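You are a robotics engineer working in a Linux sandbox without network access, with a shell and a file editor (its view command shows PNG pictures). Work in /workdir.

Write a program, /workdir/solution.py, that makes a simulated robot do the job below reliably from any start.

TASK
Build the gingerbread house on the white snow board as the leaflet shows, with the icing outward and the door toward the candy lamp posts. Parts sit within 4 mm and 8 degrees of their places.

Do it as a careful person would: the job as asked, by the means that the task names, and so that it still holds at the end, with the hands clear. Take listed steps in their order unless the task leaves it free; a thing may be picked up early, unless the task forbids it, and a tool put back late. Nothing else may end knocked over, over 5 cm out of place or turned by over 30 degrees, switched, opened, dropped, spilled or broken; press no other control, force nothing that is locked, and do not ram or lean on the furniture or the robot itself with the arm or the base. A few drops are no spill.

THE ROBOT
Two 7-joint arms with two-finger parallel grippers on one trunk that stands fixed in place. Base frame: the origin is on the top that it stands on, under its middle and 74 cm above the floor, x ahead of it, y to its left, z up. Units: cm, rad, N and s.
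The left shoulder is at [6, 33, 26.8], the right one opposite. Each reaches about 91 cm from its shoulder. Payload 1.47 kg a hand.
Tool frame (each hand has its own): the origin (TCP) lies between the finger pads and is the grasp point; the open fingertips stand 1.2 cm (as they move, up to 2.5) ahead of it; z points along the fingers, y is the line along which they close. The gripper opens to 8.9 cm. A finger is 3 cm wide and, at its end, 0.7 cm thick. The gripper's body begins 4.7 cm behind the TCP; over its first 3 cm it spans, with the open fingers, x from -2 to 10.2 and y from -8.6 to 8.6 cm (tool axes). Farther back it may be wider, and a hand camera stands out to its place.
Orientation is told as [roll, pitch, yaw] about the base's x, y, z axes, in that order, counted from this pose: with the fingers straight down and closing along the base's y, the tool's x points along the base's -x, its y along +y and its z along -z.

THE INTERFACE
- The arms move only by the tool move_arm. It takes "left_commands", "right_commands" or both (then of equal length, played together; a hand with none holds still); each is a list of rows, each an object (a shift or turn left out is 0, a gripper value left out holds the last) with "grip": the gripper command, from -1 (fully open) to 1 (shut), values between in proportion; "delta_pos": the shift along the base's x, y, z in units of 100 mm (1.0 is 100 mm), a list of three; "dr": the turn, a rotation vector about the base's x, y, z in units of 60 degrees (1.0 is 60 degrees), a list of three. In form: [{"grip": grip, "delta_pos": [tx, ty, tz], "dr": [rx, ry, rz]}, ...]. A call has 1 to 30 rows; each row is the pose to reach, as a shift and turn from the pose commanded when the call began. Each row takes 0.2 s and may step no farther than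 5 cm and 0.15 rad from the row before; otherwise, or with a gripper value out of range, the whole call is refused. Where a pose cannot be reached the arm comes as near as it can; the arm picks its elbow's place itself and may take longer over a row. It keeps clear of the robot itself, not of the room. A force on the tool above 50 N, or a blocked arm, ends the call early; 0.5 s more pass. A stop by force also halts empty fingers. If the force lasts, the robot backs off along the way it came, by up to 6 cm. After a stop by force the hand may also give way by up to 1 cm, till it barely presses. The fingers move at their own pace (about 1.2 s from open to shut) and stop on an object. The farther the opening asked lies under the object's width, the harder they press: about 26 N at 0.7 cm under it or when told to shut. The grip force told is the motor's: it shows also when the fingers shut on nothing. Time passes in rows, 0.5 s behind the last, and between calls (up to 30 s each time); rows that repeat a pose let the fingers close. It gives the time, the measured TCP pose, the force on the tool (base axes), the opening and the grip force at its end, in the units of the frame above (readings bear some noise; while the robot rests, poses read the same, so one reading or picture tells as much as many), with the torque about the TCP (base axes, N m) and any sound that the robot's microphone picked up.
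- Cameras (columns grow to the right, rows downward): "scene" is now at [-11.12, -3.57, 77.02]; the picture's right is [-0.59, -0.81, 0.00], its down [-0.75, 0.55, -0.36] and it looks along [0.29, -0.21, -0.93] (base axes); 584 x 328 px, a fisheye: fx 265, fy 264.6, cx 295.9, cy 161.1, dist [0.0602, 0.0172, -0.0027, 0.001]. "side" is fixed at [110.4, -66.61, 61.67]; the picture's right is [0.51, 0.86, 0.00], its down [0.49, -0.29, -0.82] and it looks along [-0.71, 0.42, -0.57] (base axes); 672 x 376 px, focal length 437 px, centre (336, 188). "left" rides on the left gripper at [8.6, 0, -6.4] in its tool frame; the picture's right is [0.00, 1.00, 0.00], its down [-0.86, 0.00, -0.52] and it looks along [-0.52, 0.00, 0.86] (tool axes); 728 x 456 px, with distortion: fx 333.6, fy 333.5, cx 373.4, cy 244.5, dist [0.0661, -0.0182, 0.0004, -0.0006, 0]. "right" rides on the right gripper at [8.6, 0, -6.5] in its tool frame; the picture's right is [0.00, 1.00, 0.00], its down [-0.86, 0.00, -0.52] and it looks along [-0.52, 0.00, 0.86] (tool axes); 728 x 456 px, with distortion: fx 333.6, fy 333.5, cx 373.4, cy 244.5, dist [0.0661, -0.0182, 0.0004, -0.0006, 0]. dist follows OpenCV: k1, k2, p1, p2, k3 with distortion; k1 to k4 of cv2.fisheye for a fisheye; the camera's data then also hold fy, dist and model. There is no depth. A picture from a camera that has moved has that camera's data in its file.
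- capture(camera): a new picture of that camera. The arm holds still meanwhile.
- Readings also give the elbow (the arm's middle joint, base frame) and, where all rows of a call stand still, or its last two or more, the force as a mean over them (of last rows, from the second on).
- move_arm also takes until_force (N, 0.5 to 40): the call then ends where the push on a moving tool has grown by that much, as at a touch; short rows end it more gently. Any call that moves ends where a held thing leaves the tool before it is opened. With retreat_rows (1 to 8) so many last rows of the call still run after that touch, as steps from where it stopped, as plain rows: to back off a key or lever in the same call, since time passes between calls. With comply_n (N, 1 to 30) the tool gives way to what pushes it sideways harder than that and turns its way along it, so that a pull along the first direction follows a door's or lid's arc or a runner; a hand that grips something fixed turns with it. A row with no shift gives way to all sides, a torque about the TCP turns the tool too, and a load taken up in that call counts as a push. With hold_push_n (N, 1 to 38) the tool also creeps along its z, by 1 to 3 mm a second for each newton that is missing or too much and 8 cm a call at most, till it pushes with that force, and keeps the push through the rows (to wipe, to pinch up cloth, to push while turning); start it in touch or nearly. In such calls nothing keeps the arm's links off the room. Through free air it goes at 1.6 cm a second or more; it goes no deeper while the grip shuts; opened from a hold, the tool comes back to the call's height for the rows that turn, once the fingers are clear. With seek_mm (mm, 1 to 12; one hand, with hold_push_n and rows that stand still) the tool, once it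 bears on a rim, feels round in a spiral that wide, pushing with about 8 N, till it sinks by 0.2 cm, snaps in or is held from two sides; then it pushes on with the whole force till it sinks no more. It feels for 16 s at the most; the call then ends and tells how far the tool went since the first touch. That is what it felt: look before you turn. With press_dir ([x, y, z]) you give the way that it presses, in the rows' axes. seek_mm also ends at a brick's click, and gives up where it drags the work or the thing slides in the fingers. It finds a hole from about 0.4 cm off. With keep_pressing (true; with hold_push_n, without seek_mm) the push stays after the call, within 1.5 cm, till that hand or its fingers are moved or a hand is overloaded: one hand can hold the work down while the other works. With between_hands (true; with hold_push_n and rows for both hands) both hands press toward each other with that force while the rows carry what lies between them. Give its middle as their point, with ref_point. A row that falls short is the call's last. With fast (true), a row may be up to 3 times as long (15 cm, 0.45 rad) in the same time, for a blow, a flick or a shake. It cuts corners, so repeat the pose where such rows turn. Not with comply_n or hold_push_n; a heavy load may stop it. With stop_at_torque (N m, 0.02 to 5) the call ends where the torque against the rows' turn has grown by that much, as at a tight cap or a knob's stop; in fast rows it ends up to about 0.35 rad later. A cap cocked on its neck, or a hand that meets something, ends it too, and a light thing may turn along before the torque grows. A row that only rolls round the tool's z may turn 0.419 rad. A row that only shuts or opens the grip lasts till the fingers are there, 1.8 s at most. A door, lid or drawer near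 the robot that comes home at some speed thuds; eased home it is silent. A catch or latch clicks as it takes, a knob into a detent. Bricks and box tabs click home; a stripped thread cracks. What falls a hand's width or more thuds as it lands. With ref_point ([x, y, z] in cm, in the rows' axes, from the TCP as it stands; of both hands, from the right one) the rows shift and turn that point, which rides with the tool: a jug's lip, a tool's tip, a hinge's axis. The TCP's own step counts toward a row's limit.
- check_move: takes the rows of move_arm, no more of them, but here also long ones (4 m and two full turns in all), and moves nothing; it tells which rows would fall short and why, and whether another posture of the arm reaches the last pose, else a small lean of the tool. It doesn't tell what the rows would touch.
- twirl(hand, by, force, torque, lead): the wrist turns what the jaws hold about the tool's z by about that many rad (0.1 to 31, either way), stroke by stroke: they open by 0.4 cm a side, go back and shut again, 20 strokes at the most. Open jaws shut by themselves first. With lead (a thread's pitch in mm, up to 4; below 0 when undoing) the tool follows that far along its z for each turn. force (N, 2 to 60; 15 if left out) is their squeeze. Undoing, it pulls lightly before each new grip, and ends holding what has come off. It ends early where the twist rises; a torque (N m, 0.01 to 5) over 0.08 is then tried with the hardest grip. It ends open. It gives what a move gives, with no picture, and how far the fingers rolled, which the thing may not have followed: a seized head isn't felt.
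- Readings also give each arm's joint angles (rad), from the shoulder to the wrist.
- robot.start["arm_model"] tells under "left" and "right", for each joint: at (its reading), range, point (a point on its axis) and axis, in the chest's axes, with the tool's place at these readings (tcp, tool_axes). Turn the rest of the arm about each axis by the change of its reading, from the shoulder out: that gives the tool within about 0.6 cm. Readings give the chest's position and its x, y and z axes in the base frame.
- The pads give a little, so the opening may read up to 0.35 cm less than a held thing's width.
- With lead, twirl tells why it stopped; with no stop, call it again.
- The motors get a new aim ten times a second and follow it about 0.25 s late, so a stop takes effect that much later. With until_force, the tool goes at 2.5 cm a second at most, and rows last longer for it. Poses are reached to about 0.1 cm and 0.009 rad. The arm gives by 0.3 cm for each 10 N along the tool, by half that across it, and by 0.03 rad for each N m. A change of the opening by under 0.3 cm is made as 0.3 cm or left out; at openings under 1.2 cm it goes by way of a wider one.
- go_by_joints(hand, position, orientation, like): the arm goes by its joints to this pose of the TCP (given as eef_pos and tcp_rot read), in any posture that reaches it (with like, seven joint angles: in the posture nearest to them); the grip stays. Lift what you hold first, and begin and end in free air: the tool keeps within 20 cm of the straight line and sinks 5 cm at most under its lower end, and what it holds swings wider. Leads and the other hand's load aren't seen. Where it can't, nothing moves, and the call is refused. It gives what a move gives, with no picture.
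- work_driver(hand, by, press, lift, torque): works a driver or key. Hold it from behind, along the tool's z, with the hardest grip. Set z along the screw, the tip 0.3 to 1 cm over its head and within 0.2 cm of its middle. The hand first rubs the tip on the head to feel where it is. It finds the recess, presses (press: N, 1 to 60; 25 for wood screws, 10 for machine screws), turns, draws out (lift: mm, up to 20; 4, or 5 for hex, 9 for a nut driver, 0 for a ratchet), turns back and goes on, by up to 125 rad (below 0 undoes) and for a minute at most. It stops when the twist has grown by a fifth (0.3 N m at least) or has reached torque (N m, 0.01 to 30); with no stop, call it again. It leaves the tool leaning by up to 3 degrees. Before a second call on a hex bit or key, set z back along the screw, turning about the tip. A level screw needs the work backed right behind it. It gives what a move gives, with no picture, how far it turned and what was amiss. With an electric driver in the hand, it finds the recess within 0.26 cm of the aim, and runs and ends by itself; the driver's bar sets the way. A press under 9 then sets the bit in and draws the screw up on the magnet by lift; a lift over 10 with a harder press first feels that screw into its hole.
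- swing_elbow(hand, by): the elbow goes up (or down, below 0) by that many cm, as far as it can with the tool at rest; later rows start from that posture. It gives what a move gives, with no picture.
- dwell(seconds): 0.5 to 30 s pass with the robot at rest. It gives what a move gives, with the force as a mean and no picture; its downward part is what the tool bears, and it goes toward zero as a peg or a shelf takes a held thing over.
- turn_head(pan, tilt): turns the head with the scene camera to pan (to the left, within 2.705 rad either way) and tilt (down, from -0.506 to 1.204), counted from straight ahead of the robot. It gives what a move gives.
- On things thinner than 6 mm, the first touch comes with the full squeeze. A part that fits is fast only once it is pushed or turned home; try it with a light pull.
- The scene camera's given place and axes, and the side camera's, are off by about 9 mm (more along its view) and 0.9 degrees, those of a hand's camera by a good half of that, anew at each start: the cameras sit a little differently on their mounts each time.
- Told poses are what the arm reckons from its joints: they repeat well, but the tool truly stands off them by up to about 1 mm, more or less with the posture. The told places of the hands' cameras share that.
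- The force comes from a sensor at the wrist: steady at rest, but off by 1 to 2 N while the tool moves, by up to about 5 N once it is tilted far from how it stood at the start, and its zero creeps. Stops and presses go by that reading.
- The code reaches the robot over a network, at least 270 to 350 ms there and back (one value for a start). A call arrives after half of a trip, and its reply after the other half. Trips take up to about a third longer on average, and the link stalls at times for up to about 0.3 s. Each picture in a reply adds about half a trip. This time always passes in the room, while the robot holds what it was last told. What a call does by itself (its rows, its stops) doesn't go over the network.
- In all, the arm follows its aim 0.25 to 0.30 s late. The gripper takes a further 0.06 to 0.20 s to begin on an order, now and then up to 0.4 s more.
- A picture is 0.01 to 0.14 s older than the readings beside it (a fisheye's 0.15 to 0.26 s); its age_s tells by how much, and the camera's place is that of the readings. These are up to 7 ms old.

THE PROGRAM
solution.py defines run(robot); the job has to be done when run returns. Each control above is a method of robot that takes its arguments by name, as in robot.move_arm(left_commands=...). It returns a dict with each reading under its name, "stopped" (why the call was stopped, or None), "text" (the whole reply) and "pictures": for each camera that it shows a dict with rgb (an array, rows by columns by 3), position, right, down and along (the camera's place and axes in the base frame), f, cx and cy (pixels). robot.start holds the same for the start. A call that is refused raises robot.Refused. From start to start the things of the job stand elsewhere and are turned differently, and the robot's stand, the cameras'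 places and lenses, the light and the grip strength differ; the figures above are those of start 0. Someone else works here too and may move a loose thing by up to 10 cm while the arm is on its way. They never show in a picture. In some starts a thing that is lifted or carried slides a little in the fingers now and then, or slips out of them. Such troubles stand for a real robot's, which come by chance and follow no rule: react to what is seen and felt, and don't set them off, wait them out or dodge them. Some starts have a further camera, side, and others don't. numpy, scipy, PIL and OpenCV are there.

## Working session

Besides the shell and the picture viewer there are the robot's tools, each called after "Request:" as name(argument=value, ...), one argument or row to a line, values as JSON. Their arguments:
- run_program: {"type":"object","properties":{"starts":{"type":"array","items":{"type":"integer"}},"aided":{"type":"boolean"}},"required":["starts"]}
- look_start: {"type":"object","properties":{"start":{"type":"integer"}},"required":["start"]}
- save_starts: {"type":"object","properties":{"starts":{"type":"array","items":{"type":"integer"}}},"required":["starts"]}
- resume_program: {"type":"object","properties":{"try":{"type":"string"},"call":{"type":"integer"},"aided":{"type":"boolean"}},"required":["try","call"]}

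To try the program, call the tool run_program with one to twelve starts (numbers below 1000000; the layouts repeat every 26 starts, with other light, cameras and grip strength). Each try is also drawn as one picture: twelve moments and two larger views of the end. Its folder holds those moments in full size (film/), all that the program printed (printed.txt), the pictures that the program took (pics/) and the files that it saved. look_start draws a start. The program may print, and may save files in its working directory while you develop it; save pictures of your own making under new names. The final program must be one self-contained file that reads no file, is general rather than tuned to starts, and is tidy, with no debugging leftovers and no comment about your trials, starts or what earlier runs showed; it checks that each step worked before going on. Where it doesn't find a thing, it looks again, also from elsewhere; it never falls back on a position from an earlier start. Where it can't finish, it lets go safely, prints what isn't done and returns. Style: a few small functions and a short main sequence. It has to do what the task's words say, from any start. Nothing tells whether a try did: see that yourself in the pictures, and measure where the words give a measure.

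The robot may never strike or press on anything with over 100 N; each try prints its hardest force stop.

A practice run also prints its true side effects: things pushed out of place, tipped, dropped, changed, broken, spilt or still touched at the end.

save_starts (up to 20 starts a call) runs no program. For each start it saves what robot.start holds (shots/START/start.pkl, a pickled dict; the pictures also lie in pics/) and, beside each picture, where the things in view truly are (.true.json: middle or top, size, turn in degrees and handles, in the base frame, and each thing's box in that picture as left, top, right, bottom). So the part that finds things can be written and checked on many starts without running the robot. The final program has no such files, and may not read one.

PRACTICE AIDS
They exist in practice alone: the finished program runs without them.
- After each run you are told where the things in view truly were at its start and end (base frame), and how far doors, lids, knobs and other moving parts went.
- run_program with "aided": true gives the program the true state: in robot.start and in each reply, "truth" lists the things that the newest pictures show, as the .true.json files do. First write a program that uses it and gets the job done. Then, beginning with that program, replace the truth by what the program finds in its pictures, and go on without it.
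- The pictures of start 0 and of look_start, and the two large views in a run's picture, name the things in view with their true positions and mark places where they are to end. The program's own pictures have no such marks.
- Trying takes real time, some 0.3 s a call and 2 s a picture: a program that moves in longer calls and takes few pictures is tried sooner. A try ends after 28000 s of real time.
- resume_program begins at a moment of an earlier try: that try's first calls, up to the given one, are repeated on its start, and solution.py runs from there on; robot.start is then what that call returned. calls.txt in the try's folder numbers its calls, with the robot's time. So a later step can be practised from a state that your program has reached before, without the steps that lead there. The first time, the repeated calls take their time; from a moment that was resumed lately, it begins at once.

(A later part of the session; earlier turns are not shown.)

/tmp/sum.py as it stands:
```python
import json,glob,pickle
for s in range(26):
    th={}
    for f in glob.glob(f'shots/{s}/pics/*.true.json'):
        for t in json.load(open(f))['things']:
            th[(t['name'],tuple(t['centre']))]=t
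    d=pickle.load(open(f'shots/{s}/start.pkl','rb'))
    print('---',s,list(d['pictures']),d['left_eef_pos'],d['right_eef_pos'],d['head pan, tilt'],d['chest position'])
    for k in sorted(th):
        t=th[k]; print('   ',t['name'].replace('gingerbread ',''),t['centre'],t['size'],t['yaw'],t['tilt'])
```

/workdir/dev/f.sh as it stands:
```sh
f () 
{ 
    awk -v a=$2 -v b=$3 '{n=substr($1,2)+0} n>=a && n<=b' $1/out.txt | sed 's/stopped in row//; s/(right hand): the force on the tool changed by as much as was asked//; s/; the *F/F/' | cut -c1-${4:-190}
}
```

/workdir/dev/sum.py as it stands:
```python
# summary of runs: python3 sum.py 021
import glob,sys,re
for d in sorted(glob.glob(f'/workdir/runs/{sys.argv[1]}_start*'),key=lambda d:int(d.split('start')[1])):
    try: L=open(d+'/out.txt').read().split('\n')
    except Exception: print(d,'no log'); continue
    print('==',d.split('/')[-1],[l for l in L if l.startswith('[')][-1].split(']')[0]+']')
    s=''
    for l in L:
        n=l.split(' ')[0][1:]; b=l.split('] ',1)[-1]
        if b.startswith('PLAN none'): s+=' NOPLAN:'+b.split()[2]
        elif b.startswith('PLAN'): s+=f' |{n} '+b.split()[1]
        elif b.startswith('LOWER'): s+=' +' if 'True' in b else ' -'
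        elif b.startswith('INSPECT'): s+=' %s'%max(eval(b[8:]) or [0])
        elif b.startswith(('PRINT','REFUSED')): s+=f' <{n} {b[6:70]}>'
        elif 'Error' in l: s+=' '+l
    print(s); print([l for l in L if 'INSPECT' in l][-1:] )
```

Request:
run_program(
  starts=[556,559,561,570,572,577,554,555,557,558,560,562],
  aided=true,
)

```text
start 556: the program ran to its end; ended at 1041 s after 434 calls; force stops 0; side effects: none; picture: runs/034_start556/film.png
truly, at the start (base frame, cm): white snow board middle [49.9, -20.2, 1.2], turned -9.0 degrees; gingerbread window gable middle [23.5, -6.8, 6.5], turned 0.0 degrees; gingerbread door gable middle [23.5, -12.4, 6.5], turned 0.0 degrees; gingerbread side wall middle [23.5, -18.0, 4.2], turned 0.0 degrees; gingerbread side wall middle [23.5, -23.6, 4.2], turned 0.0 degrees; gingerbread roof middle [76.1, -10.1, 2.3], turned 85.0 degrees; gingerbread roof middle [75.2, -21.6, 2.3], turned 85.0 degrees; peppermint ridge stick middle [74.4, -30.6, 2.3], turned 85.0 degrees; candy lamp post middle [17.7, -15.2, 3.8], turned -60.0 degrees; candy lamp post middle [34.7, -26.8, 1.2], turned 83.0 degrees; iced fir cookie middle [23.5, -29.2, 4.4], turned 0.0 degrees; gingerbread leaflet middle [42.0, 10.0, 13.3], turned 6.0 degrees; gingerbread rack middle [23.5, -18.0, 1.2], turned 0.0 degrees; roof board middle [75.3, -19.4, 1.1], turned -5.0 degrees
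truly, at the end (base frame, cm): white snow board middle [50.0, -20.2, 1.2], turned -9.0 degrees; gingerbread window gable middle [51.3, -12.3, 6.7], turned 171.0 degrees; gingerbread door gable middle [49.5, -23.1, 6.7], turned -9.0 degrees; gingerbread side wall middle [55.6, -18.4, 4.4], turned 81.0 degrees; gingerbread side wall middle [45.4, -16.9, 4.4], turned -99.0 degrees; gingerbread roof middle [54.5, -18.4, 10.7], turned -9.0 degrees; gingerbread roof middle [46.3, -17.0, 10.7], turned 171.0 degrees; peppermint ridge stick middle [50.4, -17.7, 13.1], turned 171.0 degrees; candy lamp post middle [45.9, -27.4, 4.0], turned 144.0 degrees; candy lamp post middle [51.5, -28.3, 4.0], turned 137.0 degrees; iced fir cookie middle [56.8, -28.6, 4.6], turned -9.0 degrees; gingerbread rack middle [23.5, -18.0, 1.2], turned 0.0 degrees; gingerbread leaflet middle [42.0, 10.0, 13.3], turned 6.0 degrees; roof board middle [75.3, -19.4, 1.1], turned -5.0 degrees
The house is built.

start 559: the program ran to its end; ended at 1033 s after 434 calls; force stops 0; side effects: none; picture: runs/034_start559/film.png
truly, at the start (base frame, cm): white snow board middle [47.8, -17.4, 1.2], turned -2.0 degrees; gingerbread window gable middle [23.5, -6.8, 6.5], turned 0.0 degrees; gingerbread door gable middle [23.5, -12.4, 6.5], turned 0.0 degrees; gingerbread side wall middle [23.5, -18.0, 4.2], turned 0.0 degrees; gingerbread side wall middle [23.5, -23.6, 4.2], turned 0.0 degrees; gingerbread roof middle [77.5, -1.2, 1.9], turned 94.0 degrees; gingerbread roof middle [72.5, -20.2, 2.3], turned 90.0 degrees; peppermint ridge stick middle [72.5, -29.2, 2.3], turned 90.0 degrees; candy lamp post middle [15.7, -21.5, 3.8], turned -105.0 degrees; candy lamp post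 middle [34.7, -18.2, 1.4], turned 119.0 degrees; iced fir cookie middle [23.5, -29.2, 4.4], turned 0.0 degrees; gingerbread leaflet middle [46.5, 10.3, 13.3], turned 1.0 degrees; gingerbread rack middle [23.5, -18.0, 1.2], turned 0.0 degrees
truly, at the end (base frame, cm): white snow board middle [47.7, -17.4, 1.2], turned -2.0 degrees; gingerbread window gable middle [48.1, -9.5, 6.7], turned 178.0 degrees; gingerbread door gable middle [47.7, -20.5, 6.7], turned -2.0 degrees; gingerbread side wall middle [53.0, -15.1, 4.4], turned 88.0 degrees; gingerbread side wall middle [42.7, -14.8, 4.4], turned -92.0 degrees; gingerbread roof middle [52.0, -15.1, 10.7], turned -2.0 degrees; gingerbread roof middle [43.7, -14.8, 10.7], turned 178.0 degrees; peppermint ridge stick middle [47.9, -14.9, 13.1], turned 178.0 degrees; candy lamp post middle [44.6, -25.1, 4.0], turned 114.0 degrees; candy lamp post middle [50.2, -25.4, 4.0], turned -54.0 degrees; iced fir cookie middle [55.5, -25.0, 4.6], turned -2.0 degrees; gingerbread rack middle [23.5, -18.0, 1.2], turned 0.0 degrees; gingerbread leaflet middle [46.5, 10.3, 13.3], turned 1.0 degrees; roof board middle [72.5, -18.0, 1.1], turned 0.0 degrees
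The house is built.

start 561: the program ran to its end; ended at 1345 s after 535 calls; force stops 0; side effects: none; picture: runs/034_start561/film.png
truly, at the start (base frame, cm): white snow board middle [49.3, -17.2, 1.2], turned 18.0 degrees; gingerbread window gable middle [23.5, -6.8, 6.5], turned 0.0 degrees; gingerbread door gable middle [23.5, -12.4, 6.5], turned 0.0 degrees; gingerbread side wall middle [23.5, -18.0, 4.2], turned 0.0 degrees; gingerbread side wall middle [23.5, -23.6, 4.2], turned 0.0 degrees; gingerbread roof middle [76.0, -10.3, 2.3], turned 85.0 degrees; gingerbread roof middle [75.0, -21.9, 2.3], turned 85.0 degrees; peppermint ridge stick middle [74.3, -30.8, 2.3], turned 85.0 degrees; candy lamp post middle [12.2, -23.9, 0.7], turned -88.0 degrees; candy lamp post middle [34.8, -23.0, 0.7], turned -97.0 degrees; iced fir cookie middle [23.5, -29.2, 4.4], turned 0.0 degrees; gingerbread leaflet middle [42.7, 11.2, 13.3], turned 6.0 degrees; gingerbread rack middle [23.5, -18.0, 1.2], turned 0.0 degrees
truly, at the end (base frame, cm): white snow board middle [49.3, -17.2, 1.2], turned 18.0 degrees; gingerbread window gable middle [46.4, -8.7, 6.6], turned -162.0 degrees; gingerbread door gable middle [50.2, -20.0, 6.7], turned 18.0 degrees; gingerbread side wall middle [52.9, -13.4, 4.3], turned 108.0 degrees; gingerbread side wall middle [43.7, -16.5, 4.4], turned -72.0 degrees; gingerbread roof middle [76.1, -10.3, 2.3], turned 85.0 degrees; gingerbread roof middle [59.9, -10.3, 2.5], turned 109.0 degrees; peppermint ridge stick middle [74.4, -30.8, 2.3], turned 85.0 degrees; candy lamp post middle [12.2, -23.9, 0.7], turned -88.0 degrees; candy lamp post middle [34.8, -23.0, 0.7], turned -97.0 degrees; iced fir cookie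 middle [23.5, -29.2, 4.4], turned 0.0 degrees; gingerbread rack middle [23.5, -18.0, 1.2], turned 0.0 degrees; gingerbread leaflet middle [42.7, 11.2, 13.3], turned 6.0 degrees; roof board middle [75.3, -19.7, 1.1], turned -5.0 degrees
left roof: stopped in row 20 (right hand): the held thing left the tool; the commanded pose is now the measured one
window gable: a part has moved
window gable: the fingers met something
window gable: a part has moved
window gable: the fingers met something
window gable: the fingers met something
window gable: the fingers met something
window gable: the fingers met something
Not done: window gable, right wall, left roof, right roof, ridge stick, right lamp post, left lamp post, fir

start 570: the program ran to its end; ended at 1025 s after 449 calls; force stops 0; side effects: none; picture: runs/034_start570/film.png
truly, at the start (base frame, cm): white snow board middle [51.3, -20.4, 1.2], turned -3.0 degrees; gingerbread window gable middle [23.5, -6.8, 6.5], turned 0.0 degrees; gingerbread door gable middle [23.5, -12.4, 6.5], turned 0.0 degrees; gingerbread side wall middle [23.5, -18.0, 4.2], turned 0.0 degrees; gingerbread side wall middle [23.5, -23.6, 4.2], turned 0.0 degrees; gingerbread roof middle [76.2, -9.6, 2.3], turned 86.0 degrees; gingerbread roof middle [75.4, -21.2, 2.3], turned 86.0 degrees; peppermint ridge stick middle [74.7, -30.2, 2.3], turned 86.0 degrees; candy lamp post middle [12.0, -18.3, 2.8], turned 75.0 degrees; candy lamp post middle [34.8, -25.0, 0.7], turned 88.0 degrees; iced fir cookie middle [23.5, -29.2, 4.4], turned 0.0 degrees; gingerbread leaflet middle [37.6, 9.9, 13.3], turned -1.0 degrees; gingerbread rack middle [23.5, -18.0, 1.2], turned 0.0 degrees
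truly, at the end (base frame, cm): white snow board middle [51.1, -20.4, 1.2], turned -3.0 degrees; gingerbread window gable middle [51.5, -12.5, 6.7], turned 177.0 degrees; gingerbread door gable middle [51.0, -23.4, 6.7], turned -3.0 degrees; gingerbread side wall middle [56.4, -18.2, 4.4], turned 87.0 degrees; gingerbread side wall middle [46.1, -17.8, 4.4], turned -93.0 degrees; gingerbread roof middle [55.4, -18.1, 10.7], turned -3.0 degrees; gingerbread roof middle [47.1, -17.7, 10.7], turned 177.0 degrees; peppermint ridge stick middle [51.3, -18.0, 13.1], turned 177.0 degrees; candy lamp post middle [47.9, -28.0, 4.0], turned -68.0 degrees; candy lamp post middle [53.5, -28.4, 4.0], turned -109.0 degrees; iced fir cookie middle [58.7, -28.0, 4.6], turned -3.0 degrees; gingerbread rack middle [23.5, -18.0, 1.2], turned 0.0 degrees; gingerbread leaflet middle [37.6, 9.9, 13.3], turned -1.0 degrees; roof board middle [75.5, -19.0, 1.1], turned -4.0 degrees
The house is built.

start 572: the program ran to its end; ended at 1015 s after 431 calls; force stops 0; side effects: none; picture: runs/034_start572/film.png
truly, at the start (base frame, cm): white snow board middle [50.2, -19.8, 1.2], turned -14.0 degrees; gingerbread window gable middle [23.5, -6.8, 6.5], turned 0.0 degrees; gingerbread door gable middle [23.5, -12.4, 6.5], turned 0.0 degrees; gingerbread side wall middle [23.5, -18.0, 4.2], turned 0.0 degrees; gingerbread side wall middle [23.5, -23.6, 4.2], turned 0.0 degrees; gingerbread roof middle [75.9, -10.2, 2.3], turned 86.0 degrees; gingerbread roof middle [75.2, -21.8, 2.3], turned 86.0 degrees; peppermint ridge stick middle [74.6, -30.7, 2.3], turned 86.0 degrees; candy lamp post middle [22.4, -33.2, 2.8], turned -145.0 degrees; candy lamp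 post middle [34.7, -24.9, 1.1], turned 130.0 degrees; iced fir cookie middle [23.5, -29.2, 4.4], turned 0.0 degrees; gingerbread leaflet middle [50.8, 10.9, 13.3], turned 5.0 degrees; gingerbread rack middle [23.5, -18.0, 1.2], turned 0.0 degrees; roof board middle [75.3, -19.6, 1.1], turned -4.0 degrees
truly, at the end (base frame, cm): white snow board middle [50.2, -19.8, 1.2], turned -14.0 degrees; gingerbread window gable middle [52.1, -12.0, 6.7], turned 166.0 degrees; gingerbread door gable middle [49.5, -22.7, 6.7], turned -14.0 degrees; gingerbread side wall middle [55.8, -18.5, 4.4], turned 76.0 degrees; gingerbread side wall middle [45.8, -16.1, 4.4], turned -104.0 degrees; gingerbread roof middle [54.8, -18.3, 10.7], turned -14.0 degrees; gingerbread roof middle [46.8, -16.4, 10.7], turned 166.0 degrees; peppermint ridge stick middle [50.8, -17.2, 13.1], turned 166.0 degrees; candy lamp post middle [45.6, -26.6, 4.0], turned 119.0 degrees; candy lamp post middle [51.1, -28.0, 4.0], turned -81.0 degrees; iced fir cookie middle [56.2, -28.7, 4.6], turned -14.0 degrees; gingerbread rack middle [23.5, -18.0, 1.2], turned 0.0 degrees; gingerbread leaflet middle [50.8, 10.9, 13.3], turned 5.0 degrees; roof board middle [75.3, -19.6, 1.1], turned -4.0 degrees
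The house is built.

start 577: the program ran to its end; ended at 906 s after 386 calls; force stops 0; side effects: none; picture: runs/034_start577/film.png
truly, at the start (base frame, cm): white snow board middle [48.5, -18.0, 1.2], turned 9.0 degrees; gingerbread window gable middle [23.5, -6.8, 6.5], turned 0.0 degrees; gingerbread door gable middle [23.5, -12.4, 6.5], turned 0.0 degrees; gingerbread side wall middle [23.5, -18.0, 4.2], turned 0.0 degrees; gingerbread side wall middle [23.5, -23.6, 4.2], turned 0.0 degrees; gingerbread roof middle [72.5, -8.6, 2.3], turned 90.0 degrees; gingerbread roof middle [72.5, -20.2, 2.3], turned 90.0 degrees; peppermint ridge stick middle [72.5, -29.2, 2.3], turned 90.0 degrees; candy lamp post middle [10.4, -14.8, 2.8], turned 92.0 degrees; candy lamp post middle [34.8, -27.3, 0.7], turned 66.0 degrees; iced fir cookie middle [23.5, -29.2, 4.4], turned 0.0 degrees; gingerbread leaflet middle [48.9, 10.1, 13.3], turned -1.0 degrees; gingerbread rack middle [23.5, -18.0, 1.2], turned 0.0 degrees; roof board middle [72.5, -18.0, 1.1], turned 0.0 degrees
truly, at the end (base frame, cm): white snow board middle [48.5, -18.0, 1.2], turned 9.0 degrees; gingerbread window gable middle [47.3, -10.2, 6.7], turned -171.0 degrees; gingerbread door gable middle [49.0, -20.9, 6.7], turned 9.0 degrees; gingerbread side wall middle [53.2, -14.8, 4.4], turned 99.0 degrees; gingerbread side wall middle [43.1, -16.4, 4.4], turned -81.0 degrees; gingerbread roof middle [52.2, -14.9, 10.7], turned 9.0 degrees; gingerbread roof middle [44.0, -16.1, 10.7], turned -171.0 degrees; peppermint ridge stick middle [48.1, -15.6, 13.1], turned -171.0 degrees; candy lamp post middle [47.0, -26.2, 4.0], turned -51.0 degrees; candy lamp post middle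 [52.5, -25.3, 4.0], turned 12.0 degrees; iced fir cookie middle [57.5, -23.9, 4.6], turned 9.0 degrees; gingerbread rack middle [23.5, -18.0, 1.2], turned 0.0 degrees; gingerbread leaflet middle [48.9, 10.1, 13.3], turned -1.0 degrees; roof board middle [72.5, -18.0, 1.1], turned 0.0 degrees
The house is built.

start 554: the program ran to its end; ended at 797 s after 346 calls; force stops 0; side effects: none; picture: runs/034_start554/film.png
truly, at the start (base frame, cm): white snow board middle [47.9, -19.1, 1.2], turned -13.0 degrees; gingerbread window gable middle [23.5, -6.8, 6.5], turned 0.0 degrees; gingerbread door gable middle [23.5, -12.4, 6.5], turned 0.0 degrees; gingerbread side wall middle [23.5, -18.0, 4.2], turned 0.0 degrees; gingerbread side wall middle [23.5, -23.6, 4.2], turned 0.0 degrees; gingerbread roof middle [75.0, -10.0, 2.3], turned 91.0 degrees; gingerbread roof middle [75.2, -21.6, 2.3], turned 91.0 degrees; peppermint ridge stick middle [75.4, -30.5, 2.3], turned 91.0 degrees; candy lamp post middle [17.6, -31.3, 3.8], turned -10.0 degrees; candy lamp post middle [29.5, -26.3, 3.8], turned -106.0 degrees; iced fir cookie middle [23.5, -29.2, 4.4], turned 0.0 degrees; gingerbread leaflet middle [47.6, 12.2, 13.3], turned 1.0 degrees; gingerbread rack middle [23.5, -18.0, 1.2], turned 0.0 degrees; roof board middle [75.2, -19.4, 1.1], turned 1.0 degrees
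truly, at the end (base frame, cm): white snow board middle [47.7, -19.1, 1.2], turned -14.0 degrees; gingerbread window gable middle [49.8, -10.6, 6.7], turned 166.0 degrees; gingerbread door gable middle [47.0, -22.0, 6.7], turned -13.0 degrees; gingerbread side wall middle [53.3, -17.8, 4.4], turned 77.0 degrees; gingerbread side wall middle [43.2, -15.6, 4.4], turned -103.0 degrees; gingerbread roof middle [44.3, -15.5, 10.7], turned 166.0 degrees; gingerbread roof middle [52.3, -17.6, 10.7], turned 166.0 degrees; peppermint ridge stick middle [48.3, -16.7, 13.1], turned 165.0 degrees; candy lamp post middle [43.1, -26.0, 4.0], turned -122.0 degrees; candy lamp post middle [48.6, -27.3, 4.0], turned 107.0 degrees; iced fir cookie middle [53.8, -28.0, 4.6], turned -13.0 degrees; gingerbread rack middle [23.5, -18.0, 1.2], turned 0.0 degrees; gingerbread leaflet middle [47.6, 12.2, 13.3], turned 1.0 degrees; roof board middle [75.2, -19.4, 1.1], turned 1.0 degrees
left roof: stopped in row 20 (right hand): the held thing left the tool; the commanded pose is now the measured one
Not done: window gable

start 555: the program ran to its end; ended at 844 s after 357 calls; force stops 0; side effects: none; picture: runs/034_start555/film.png
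truly, at the start (base frame, cm): white snow board middle [48.3, -18.9, 1.2], turned 3.0 degrees; gingerbread window gable middle [23.5, -6.8, 6.5], turned 0.0 degrees; gingerbread door gable middle [23.5, -12.4, 6.5], turned 0.0 degrees; gingerbread side wall middle [23.5, -18.0, 4.2], turned 0.0 degrees; gingerbread side wall middle [23.5, -23.6, 4.2], turned 0.0 degrees; gingerbread roof middle [72.5, -8.6, 2.3], turned 90.0 degrees; gingerbread roof middle [72.5, -20.2, 2.3], turned 90.0 degrees; peppermint ridge stick middle [72.5, -29.2, 2.3], turned 90.0 degrees; candy lamp post middle [11.5, -21.8, 2.8], turned 123.0 degrees; candy lamp post middle [30.1, -29.8, 3.8], turned 0.0 degrees; iced fir cookie middle [23.5, -29.2, 4.4], turned 0.0 degrees; gingerbread leaflet middle [45.2, 11.2, 13.3], turned 8.0 degrees; gingerbread rack middle [23.5, -18.0, 1.2], turned 0.0 degrees
truly, at the end (base frame, cm): white snow board middle [48.4, -18.9, 1.2], turned 3.0 degrees; gingerbread window gable middle [47.9, -11.0, 6.7], turned -177.0 degrees; gingerbread door gable middle [48.5, -21.9, 6.7], turned 3.0 degrees; gingerbread side wall middle [53.4, -16.1, 4.4], turned 93.0 degrees; gingerbread side wall middle [43.1, -16.9, 4.4], turned -86.0 degrees; gingerbread roof middle [52.3, -16.2, 10.7], turned 3.0 degrees; gingerbread roof middle [44.1, -16.6, 10.7], turned -177.0 degrees; peppermint ridge stick middle [48.2, -16.4, 13.1], turned -177.0 degrees; candy lamp post middle [46.0, -26.9, 4.0], turned -27.0 degrees; candy lamp post middle [51.6, -26.6, 4.0], turned -85.0 degrees; iced fir cookie middle [56.8, -25.6, 4.6], turned 3.0 degrees; gingerbread rack middle [23.5, -18.0, 1.2], turned 0.0 degrees; gingerbread leaflet middle [45.2, 11.2, 13.3], turned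 8.0 degrees; roof board middle [72.5, -18.0, 1.1], turned 0.0 degrees
right roof: stopped in row 11 (right hand): the held thing left the tool; the commanded pose is now the measured one
The house is built.

start 557: the program ran to its end; ended at 845 s after 366 calls; force stops 0; side effects: none; picture: runs/034_start557/film.png
truly, at the start (base frame, cm): white snow board middle [52.0, -18.9, 1.2], turned 1.0 degrees; gingerbread window gable middle [23.5, -6.8, 6.5], turned 0.0 degrees; gingerbread door gable middle [23.5, -12.4, 6.5], turned 0.0 degrees; gingerbread side wall middle [23.5, -18.0, 4.2], turned 0.0 degrees; gingerbread side wall middle [23.5, -23.6, 4.2], turned 0.0 degrees; gingerbread roof middle [75.8, -8.4, 2.3], turned 95.0 degrees; gingerbread roof middle [76.8, -19.9, 2.3], turned 95.0 degrees; peppermint ridge stick middle [77.5, -28.9, 2.3], turned 95.0 degrees; candy lamp post middle [8.4, -23.0, 2.8], turned -124.0 degrees; candy lamp post middle [30.1, -29.8, 3.8], turned 0.0 degrees; iced fir cookie middle [23.5, -29.2, 4.4], turned 0.0 degrees; gingerbread leaflet middle [46.2, 10.4, 13.3], turned -3.0 degrees; gingerbread rack middle [23.5, -18.0, 1.2], turned 0.0 degrees
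truly, at the end (base frame, cm): white snow board middle [51.8, -18.9, 1.2], turned 0.0 degrees; gingerbread window gable middle [51.9, -10.8, 6.7], turned -180.0 degrees; gingerbread door gable middle [51.8, -21.8, 6.7], turned 0.0 degrees; gingerbread side wall middle [57.0, -16.3, 4.4], turned 90.0 degrees; gingerbread side wall middle [46.7, -16.3, 4.4], turned -90.0 degrees; gingerbread roof middle [47.7, -16.3, 10.7], turned 180.0 degrees; gingerbread roof middle [56.0, -16.2, 10.7], turned 180.0 degrees; peppermint ridge stick middle [51.9, -16.3, 13.1], turned 180.0 degrees; candy lamp post middle [49.1, -26.7, 4.0], turned 92.0 degrees; candy lamp post middle [54.6, -26.7, 4.0], turned -73.0 degrees; iced fir cookie middle [59.9, -26.0, 4.6], turned 0.0 degrees; gingerbread rack middle [23.5, -18.0, 1.2], turned 0.0 degrees; gingerbread leaflet middle [46.2, 10.4, 13.3], turned -3.0 degrees
The house is built.

start 558: the program ran to its end; ended at 840 s after 358 calls; force stops 0; side effects: none; picture: runs/034_start558/film.png
truly, at the start (base frame, cm): white snow board middle [50.1, -21.2, 1.2], turned 0.0 degrees; gingerbread window gable middle [23.5, -6.8, 6.5], turned 0.0 degrees; gingerbread door gable middle [23.5, -12.4, 6.5], turned 0.0 degrees; gingerbread side wall middle [23.5, -18.0, 4.2], turned 0.0 degrees; gingerbread side wall middle [23.5, -23.6, 4.2], turned 0.0 degrees; gingerbread roof middle [72.5, -8.6, 2.3], turned 90.0 degrees; gingerbread roof middle [72.5, -20.2, 2.3], turned 90.0 degrees; peppermint ridge stick middle [72.5, -29.2, 2.3], turned 90.0 degrees; candy lamp post middle [14.0, -24.7, 2.8], turned 30.0 degrees; candy lamp post middle [33.2, -24.2, 2.8], turned 159.0 degrees; iced fir cookie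 middle [23.5, -29.2, 4.4], turned 0.0 degrees; gingerbread leaflet middle [38.9, 11.5, 13.3], turned -12.0 degrees; gingerbread rack middle [23.5, -18.0, 1.2], turned 0.0 degrees; roof board middle [72.5, -18.0, 1.1], turned 0.0 degrees
truly, at the end (base frame, cm): white snow board middle [50.2, -21.2, 1.2], turned 0.0 degrees; gingerbread window gable middle [50.3, -13.3, 6.7], turned 179.0 degrees; gingerbread door gable middle [50.1, -24.2, 6.7], turned -1.0 degrees; gingerbread side wall middle [55.3, -18.7, 4.4], turned 90.0 degrees; gingerbread side wall middle [45.1, -18.7, 4.4], turned -91.0 degrees; gingerbread roof middle [54.3, -18.7, 10.7], turned -1.0 degrees; gingerbread roof middle [46.1, -18.6, 10.7], turned 179.0 degrees; peppermint ridge stick middle [50.2, -18.7, 13.1], turned 179.0 degrees; candy lamp post middle [47.3, -29.0, 4.0], turned -109.0 degrees; candy lamp post middle [52.9, -29.0, 4.0], turned 27.0 degrees; iced fir cookie middle [58.1, -28.4, 4.6], turned 0.0 degrees; gingerbread rack middle [23.5, -18.0, 1.2], turned 0.0 degrees; gingerbread leaflet middle [38.9, 11.5, 13.3], turned -12.0 degrees; roof board middle [72.5, -18.0, 1.1], turned 0.0 degrees
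right roof: stopped in row 7 (right hand): the held thing left the tool; the commanded pose is now the measured one
The house is built.

start 560: the program ran to its end; ended at 775 s after 325 calls; force stops 0; side effects: none; picture: runs/034_start560/film.png
truly, at the start (base frame, cm): white snow board middle [48.6, -19.8, 1.2], turned -8.0 degrees; gingerbread window gable middle [24.4, -7.1, 6.5], turned -1.0 degrees; gingerbread door gable middle [24.3, -12.7, 6.5], turned -1.0 degrees; gingerbread side wall middle [24.2, -18.3, 4.2], turned -1.0 degrees; gingerbread side wall middle [24.1, -23.9, 4.2], turned -1.0 degrees; gingerbread roof middle [72.5, -8.6, 2.3], turned 90.0 degrees; gingerbread roof middle [72.5, -20.2, 2.3], turned 90.0 degrees; peppermint ridge stick middle [72.5, -29.2, 2.3], turned 90.0 degrees; candy lamp post middle [15.8, -18.1, 3.8], turned 155.0 degrees; candy lamp post middle [31.9, -26.1, 3.8], turned -175.0 degrees; iced fir cookie middle [24.0, -29.5, 4.4], turned -1.0 degrees; gingerbread leaflet middle [47.5, 12.3, 13.3], turned 11.0 degrees; gingerbread rack middle [24.2, -18.3, 1.2], turned -1.0 degrees
truly, at the end (base frame, cm): white snow board middle [48.7, -19.8, 1.2], turned -8.0 degrees; gingerbread window gable middle [49.9, -11.9, 6.7], turned 172.0 degrees; gingerbread door gable middle [48.3, -22.7, 6.7], turned -8.0 degrees; gingerbread side wall middle [54.2, -17.9, 4.4], turned 82.0 degrees; gingerbread side wall middle [44.0, -16.6, 4.4], turned -98.0 degrees; gingerbread roof middle [53.2, -17.7, 10.7], turned -8.0 degrees; gingerbread roof middle [45.0, -16.7, 10.7], turned 172.0 degrees; peppermint ridge stick middle [49.1, -17.3, 13.1], turned 172.0 degrees; candy lamp post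 middle [44.8, -27.1, 4.0], turned 25.0 degrees; candy lamp post middle [50.4, -27.9, 4.0], turned 115.0 degrees; iced fir cookie middle [55.7, -28.0, 4.6], turned -8.0 degrees; gingerbread rack middle [24.2, -18.3, 1.2], turned -1.0 degrees; roof board middle [72.5, -18.0, 1.1], turned 0.0 degrees; gingerbread leaflet middle [47.5, 12.3, 13.3], turned 11.0 degrees
The house is built.

start 562: the program ran to its end; ended at 775 s after 329 calls; force stops 0; side effects: none; picture: runs/034_start562/film.png
truly, at the start (base frame, cm): white snow board middle [48.3, -17.3, 1.2], turned -5.0 degrees; gingerbread window gable middle [23.5, -6.8, 6.5], turned 0.0 degrees; gingerbread door gable middle [23.5, -12.4, 6.5], turned 0.0 degrees; gingerbread side wall middle [23.5, -18.0, 4.2], turned 0.0 degrees; gingerbread side wall middle [23.5, -23.6, 4.2], turned 0.0 degrees; gingerbread roof middle [72.7, -8.8, 2.3], turned 91.0 degrees; gingerbread roof middle [72.8, -20.4, 2.3], turned 91.0 degrees; peppermint ridge stick middle [72.9, -29.4, 2.3], turned 91.0 degrees; candy lamp post middle [14.1, -20.2, 2.8], turned -137.0 degrees; candy lamp post middle [31.7, -24.5, 3.8], turned -127.0 degrees; iced fir cookie middle [23.5, -29.2, 4.4], turned 0.0 degrees; gingerbread leaflet middle [45.2, 12.1, 13.3], turned 0.0 degrees; gingerbread rack middle [23.5, -18.0, 1.2], turned 0.0 degrees
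truly, at the end (base frame, cm): white snow board middle [48.2, -17.3, 1.2], turned -5.0 degrees; gingerbread window gable middle [49.0, -9.3, 6.7], turned 174.0 degrees; gingerbread door gable middle [48.0, -20.3, 6.7], turned -5.0 degrees; gingerbread side wall middle [53.6, -15.2, 4.4], turned 85.0 degrees; gingerbread side wall middle [43.4, -14.4, 4.4], turned -95.0 degrees; gingerbread roof middle [44.4, -14.4, 10.7], turned 175.0 degrees; gingerbread roof middle [52.6, -15.2, 10.7], turned -5.0 degrees; peppermint ridge stick middle [48.5, -14.8, 13.1], turned 175.0 degrees; candy lamp post middle [44.7, -24.8, 4.0], turned 93.0 degrees; candy lamp post middle [50.2, -25.4, 4.0], turned 177.0 degrees; iced fir cookie middle [55.5, -25.2, 4.6], turned -5.0 degrees; gingerbread rack middle [23.5, -18.0, 1.2], turned 0.0 degrees; gingerbread leaflet middle [45.2, 12.1, 13.3], turned 0.0 degrees; roof board middle [72.8, -18.2, 1.1], turned 1.0 degrees
The house is built.
```

```bash
cd /workdir/dev; python3 sum.py 034 | grep -A2 -E "start(554|561)" | cut -c1-700; cd ../runs; source ../dev/f.sh; f 034_start554 150 200 170 | grep -v -E "track (board|rack|tray)|best (board|lamp|fir|stick)"
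```

```text
== 034_start554 [346 797s]
 |23 window + 0.14 |59 door + 0.16 |91 side + 0.16 |123 side + 0.55 |156 roof <165 left roof: stopped in row 20 (right hand): the held thing left t> |186 roof + 1.77 |215 stick + 1.83 |241 lamp + 1.62 |273 lamp - + 1.66 |318 fir + 1.67 <346 Not done: window gable>
['[345 795s] INSPECT [1.67, 0.21, 0.0, 0.0, 0.45, 0.11, 0.13, 0.51, 0.23, 0.03]']
--
== 034_start561 [535 1344s]
 |23 window + 0.15 |60 door + 0.15 |92 side + 0.27 |124 side + 0.26 |155 roof <163 left roof: stopped in row 20 (right hand): the held thing left t> |183 window <185 window gable: a part has moved> |221 window <226 window gable: the fingers met something> |277 side + 1.92 |308 window <310 window gable: a part has moved> |361 window <366 window gable: the fingers met something> |417 window <422 window gable: the fingers met something> |473 window <478 window gable: the fingers met something> |529 window <534 window gable: the fingers met something> <535 Not done: window gable, right wall, left roof, right roof, ridge>
['[306 737s] INSPECT [1.92, 0.18, 0.54, 0.26]']
[153 350s]   best window [(275, 365), (275, 365), (123, 367)] at(49.6 -11.4 6.7) tilt 0 ERR(-0.0 0.0 0.0) ttilt 0
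[153 350s]   track window (123, 367) at(49.6 -11.4 6.7) tilt 0 ERR(-0.0 0.0 0.0) ttilt 0
[153 350s]   best door [(295, 416), (295, 416), (151, 425)] at(46.9 -22.0 6.8) tilt 1 ERR(-0.1 -0.1 0.1) ttilt 0
[153 350s]   track door (151, 425) at(46.9 -22.0 6.8) tilt 1 ERR(-0.1 -0.1 0.1) ttilt 0
[153 350s]   best side [(96, 151), (96, 151), (53, 150)] at(53.3 -17.8 4.4) tilt 1 ERR(-0.0 -0.0 -0.0) ttilt 0
[153 350s]   track side (51, 149) at(53.3 -17.8 4.4) tilt 1 ERR(-0.0 -0.0 -0.0) ttilt 0
[153 350s]   track side (84, 99) at(43.1 -15.6 4.4) tilt 0 ERR(-0.1 -0.0 -0.0) ttilt 0
[154 354s] INSPECT [0.13, 0.19, 0.18, 0.55]
[156 355s] PLAN roof drawback [0.5] tcp (0.3 -0.3 3.6) z (0.15 -0.15 -0.98) pick lean/twist (9 -8) 210 put (1 -32) 268 cpu 18
[159 362s]   track roof (80, 119) at(74.9 -10.0 2.2) tilt 1 ERR(-0.1 0.0 -0.1) ttilt 0
[159 362s]   track roof (80, 119) at(74.9 -10.0 2.2) tilt 1 ERR(-0.1 0.0 -0.1) ttilt 0
[161 366s]   track roof (50, 98) at(74.9 -10.0 2.2) tilt 1 ERR(-0.1 -0.0 -0.1) ttilt 0
[161 366s]   track roof (141, 218) at(74.9 -10.0 2.2) tilt 1 ERR(-0.1 -0.0 -0.1) ttilt 0
[163 372s]   grip 1.45 1.93 16.3
[165 379s] stop:  20 (right hand): the held thing left the tool; the commanded pose is now th F [-0.1, 0.6, 0.1]
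[165 379s]   follow failed (-0.06 -0.08 7.19) [0.255, -0.545, 0.274, 2.714, -0.257, 0.459, -1.445]
[165 379s] PRINT left roof:  20 (right hand): the held thing left the tool; the commanded pose is now the measured one
[181 413s]   best roof [(497, 761), (362, 440), (357, 440)] at(44.3 -15.5 10.7) tilt 40 ERR(-0.0 -0.0 -0.0) ttilt 40
[181 413s]   best roof [(494, 757), (362, 440), (357, 440)] at(75.2 -21.6 2.3) tilt 0 ERR(-0.0 0.0 -0.0) ttilt 0
[181 413s]   best window [(196, 458), (196, 458), (197, 494)] at(49.7 -10.8 6.8) tilt 4 ERR(-0.1 -0.2 0.1) ttilt 9
[181 413s]   track window (197, 494) at(49.7 -10.8 6.8) tilt 4 ERR(-0.1 -0.2 0.1) ttilt 9
[181 413s]   best door [(356, 538), (356, 538), (257, 580)] at(46.9 -22.0 6.8) tilt 0 ERR(-0.1 -0.1 0.1) ttilt 0
[181 413s]   track door (223, 529) at(46.9 -22.0 6.8) tilt 0 ERR(-0.1 -0.1 0.1) ttilt 0
[181 413s]   best side [(198, 412), (198, 412), (141, 408)] at(53.3 -17.8 4.4) tilt 1 ERR(-0.0 -0.0 -0.0) ttilt 0
[181 413s]   track side (141, 408) at(53.3 -17.8 4.4) tilt 1 ERR(-0.0 -0.0 -0.0) ttilt 0
[181 413s]   best roof [(508, 760), (505, 760), (505, 760)] at(44.3 -15.5 10.7) tilt 40 ERR(-0.0 -0.0 -0.0) ttilt 40
[181 413s]   track roof (501, 760) at(44.3 -15.5 10.7) tilt 40 ERR(-0.0 -0.0 -0.0) ttilt 40
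[186 434s] PLAN roof drawback [0.5] tcp (-0.3 -0.3 3.6) z (-0.15 -0.15 -0.98) pick lean/twist (-8 -9) 123 put (16 28) 200 cpu 28
[188 438s]   track roof (97, 119) at(75.2 -21.6 2.3) tilt 0 ERR(-0.0 0.0 -0.0) ttilt 0
[188 438s]   track roof (97, 119) at(75.2 -21.6 2.3) tilt 0 ERR(-0.0 0.0 -0.0) ttilt 0
[190 442s]   track roof (83, 98) at(75.2 -21.6 2.3) tilt 0 ERR(-0.0 0.0 -0.0) ttilt 0
[190 442s]   track roof (181, 217) at(75.2 -21.6 2.3) tilt 0 ERR(-0.0 0.0 -0.0) ttilt 0
[192 448s]   grip 1.45 1.93 16.8
[196 456s]   best roof [(41, 76), (41, 76), (22, 73)] at(52.3 -17.7 14.6) tilt 40 ERR(-0.0 -0.1 -0.1) ttilt 40
[196 456s]   track roof (3, 95) at(52.3 -17.7 14.6) tilt 40 ERR(-0.0 -0.1 -0.1) ttilt 40
[196 456s]   measured at(52.3 -17.7 14.6) tilt 40 ERR(-0.0 -0.1 -0.1) ttilt 40 grip (-0.21 -0.32 3.62) (-0.15 -0.15 -0.98)
[196 456s]   load at(52.3 -17.7 14.6) tilt 40 ERR(-0.0 -0.1 -0.1) ttilt 40 grip (-0.21 -0.32 3.62) (-0.15 -0.15 -0.98) w 1.93 15.9
[199 460s]   best roof [(39, 76), (39, 76), (37, 90)] at(52.4 -17.7 12.2) tilt 40 ERR(-0.0 -0.1 0.0) ttilt 40
[199 460s]   track roof (2, 87) at(52.4 -17.7 12.2) tilt 40 ERR(-0.0 -0.1 0.0) ttilt 40
[199 460s]   measured at(52.4 -17.7 12.2) tilt 40 ERR(-0.0 -0.1 0.0) ttilt 40 grip (-0.26 -0.33 3.60) (-0.15 -0.15 -0.98)
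[199 460s]   load at(52.4 -17.7 12.2) tilt 40 ERR(-0.0 -0.1 0.0) ttilt 40 grip (-0.26 -0.33 3.60) (-0.15 -0.15 -0.98) w 1.93 16.1
```

```bash
cd /workdir/runs; source ../dev/f.sh; f 034_start561 154 260 170 | grep -v -E "track (board|rack|tray)|best (board|lamp|fir|stick)" | head -70
```

```text
[155 348s] PLAN roof drawback [0.5] tcp (0.4 0.0 3.6) z (0.21 0.00 -0.98) pick lean/twist (12 -1) 80 put (9 -27) 173 cpu 17
[157 352s]   track roof (95, 126) at(75.0 -22.0 2.2) tilt 0 ERR(-0.0 -0.1 -0.1) ttilt 0
[157 352s]   track roof (95, 126) at(75.0 -22.0 2.2) tilt 0 ERR(-0.0 -0.1 -0.1) ttilt 0
[159 356s]   track roof (107, 127) at(74.9 -21.9 2.2) tilt 0 ERR(-0.1 -0.0 -0.1) ttilt 0
[159 356s]   track roof (204, 253) at(74.9 -21.9 2.2) tilt 0 ERR(-0.1 -0.0 -0.1) ttilt 0
[161 362s]   grip 1.45 1.93 13.8
[163 369s] stop:  20 (right hand): the held thing left the tool; the commanded pose is now th F [0.3, 0.9, -0.1]
[163 369s]   follow failed (7.30 -1.10 7.27) [0.342, -0.257, -0.024, 2.428, 0.068, 0.581, 0.408]
[163 369s] PRINT left roof:  20 (right hand): the held thing left the tool; the commanded pose is now the measured one
[178 399s]   best roof [(370, 514), (367, 514), (344, 512)] at(59.8 -10.6 2.7) tilt 13 ERR(-0.1 -0.1 -0.0) ttilt 13
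[178 399s]   best roof [(248, 325), (8, 219), (7, 233)] at(76.0 -10.4 2.2) tilt 0 ERR(-0.0 -0.1 -0.1) ttilt 0
[178 399s]   best window [(176, 711), (115, 616), (113, 620)] at(46.9 -9.8 7.9) tilt 1 ERR(0.4 -1.1 1.3) ttilt 13
[178 399s]   track window (75, 593) at(46.9 -9.8 7.9) tilt 1 ERR(0.4 -1.1 1.3) ttilt 13
[178 399s]   best door [(547, 713), (547, 713), (530, 727)] at(50.2 -20.2 6.8) tilt 0 ERR(-0.0 -0.2 0.1) ttilt 0
[178 399s]   track door (398, 707) at(50.2 -20.2 6.8) tilt 0 ERR(-0.0 -0.2 0.1) ttilt 0
[178 399s]   best side [(70, 299), (61, 282), (61, 282)] at(53.1 -13.6 4.3) tilt 1 ERR(0.1 -0.1 -0.1) ttilt 11
[178 399s]   track side (57, 300) at(53.1 -13.6 4.3) tilt 1 ERR(0.1 -0.1 -0.1) ttilt 11
[178 399s]   best side [(193, 261), (193, 261), (123, 266)] at(43.6 -16.7 4.3) tilt 0 ERR(-0.1 -0.2 -0.1) ttilt 0
[178 399s]   track side (123, 266) at(43.6 -16.7 4.3) tilt 0 ERR(-0.1 -0.2 -0.1) ttilt 0
[183 420s] PLAN window drawback [1] tcp (-0.6 0.0 8.5) z (0.17 0.00 -0.98) pick lean/twist (-4 8) 170 put (-3 9) 170 cpu 25
[185 426s]   track window (13, 84) None
[185 426s] PRINT window gable: a part has moved
[216 488s]   best roof [(703, 1009), (694, 1006), (693, 1006)] at(59.8 -10.6 2.7) tilt 13 ERR(-0.1 -0.1 -0.0) ttilt 13
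[216 488s]   best roof [(506, 648), (21, 319), (26, 367)] at(75.9 -10.4 2.2) tilt 1 ERR(-0.1 -0.1 -0.1) ttilt 0
[216 488s]   best window [(403, 1237), (329, 1208), (329, 1208)] at(46.6 -9.5 7.3) tilt 6 ERR(0.1 -0.8 0.7) ttilt 13
[216 488s]   track window (271, 1140) at(46.6 -9.5 7.3) tilt 6 ERR(0.1 -0.8 0.7) ttilt 13
[216 488s]   best door [(1067, 1420), (1067, 1420), (1064, 1418)] at(50.2 -20.2 6.8) tilt 0 ERR(-0.0 -0.2 0.1) ttilt 0
[216 488s]   track door (1064, 1418) at(50.2 -20.2 6.8) tilt 0 ERR(-0.0 -0.2 0.1) ttilt 0
[216 488s]   best side [(254, 624), (153, 627), (144, 633)] at(52.8 -13.6 4.4) tilt 6 ERR(-0.2 -0.1 -0.0) ttilt 11
[216 488s]   track side (153, 627) at(52.8 -13.6 4.4) tilt 6 ERR(-0.2 -0.1 -0.0) ttilt 11
[216 488s]   best side [(443, 656), (443, 656), (308, 643)] at(43.6 -16.6 4.3) tilt 0 ERR(-0.1 -0.1 -0.1) ttilt 0
[216 488s]   track side (289, 629) at(43.6 -16.6 4.3) tilt 0 ERR(-0.1 -0.1 -0.1) ttilt 0
[221 521s] PLAN window drawback [0] tcp (-0.6 0.0 8.2) z (0.34 0.00 -0.94) pick lean/twist (-5 14) 163 put (-6 19) 171 cpu 45
[223 526s]   track window (41, 108) at(46.6 -9.5 7.3) tilt 6 ERR(0.1 -0.8 0.7) ttilt 13
[223 526s]   track window (41, 108) at(46.6 -9.5 7.3) tilt 6 ERR(0.1 -0.8 0.7) ttilt 13
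[224 530s] stop:  10 F [1.2, 0.3, 1.4]
[225 531s] stop:  1 F [1.3, -0.2, 1.3]
[225 531s]   feel left 0.43 z 13.39
[226 534s] PRINT window gable: the fingers met something
```

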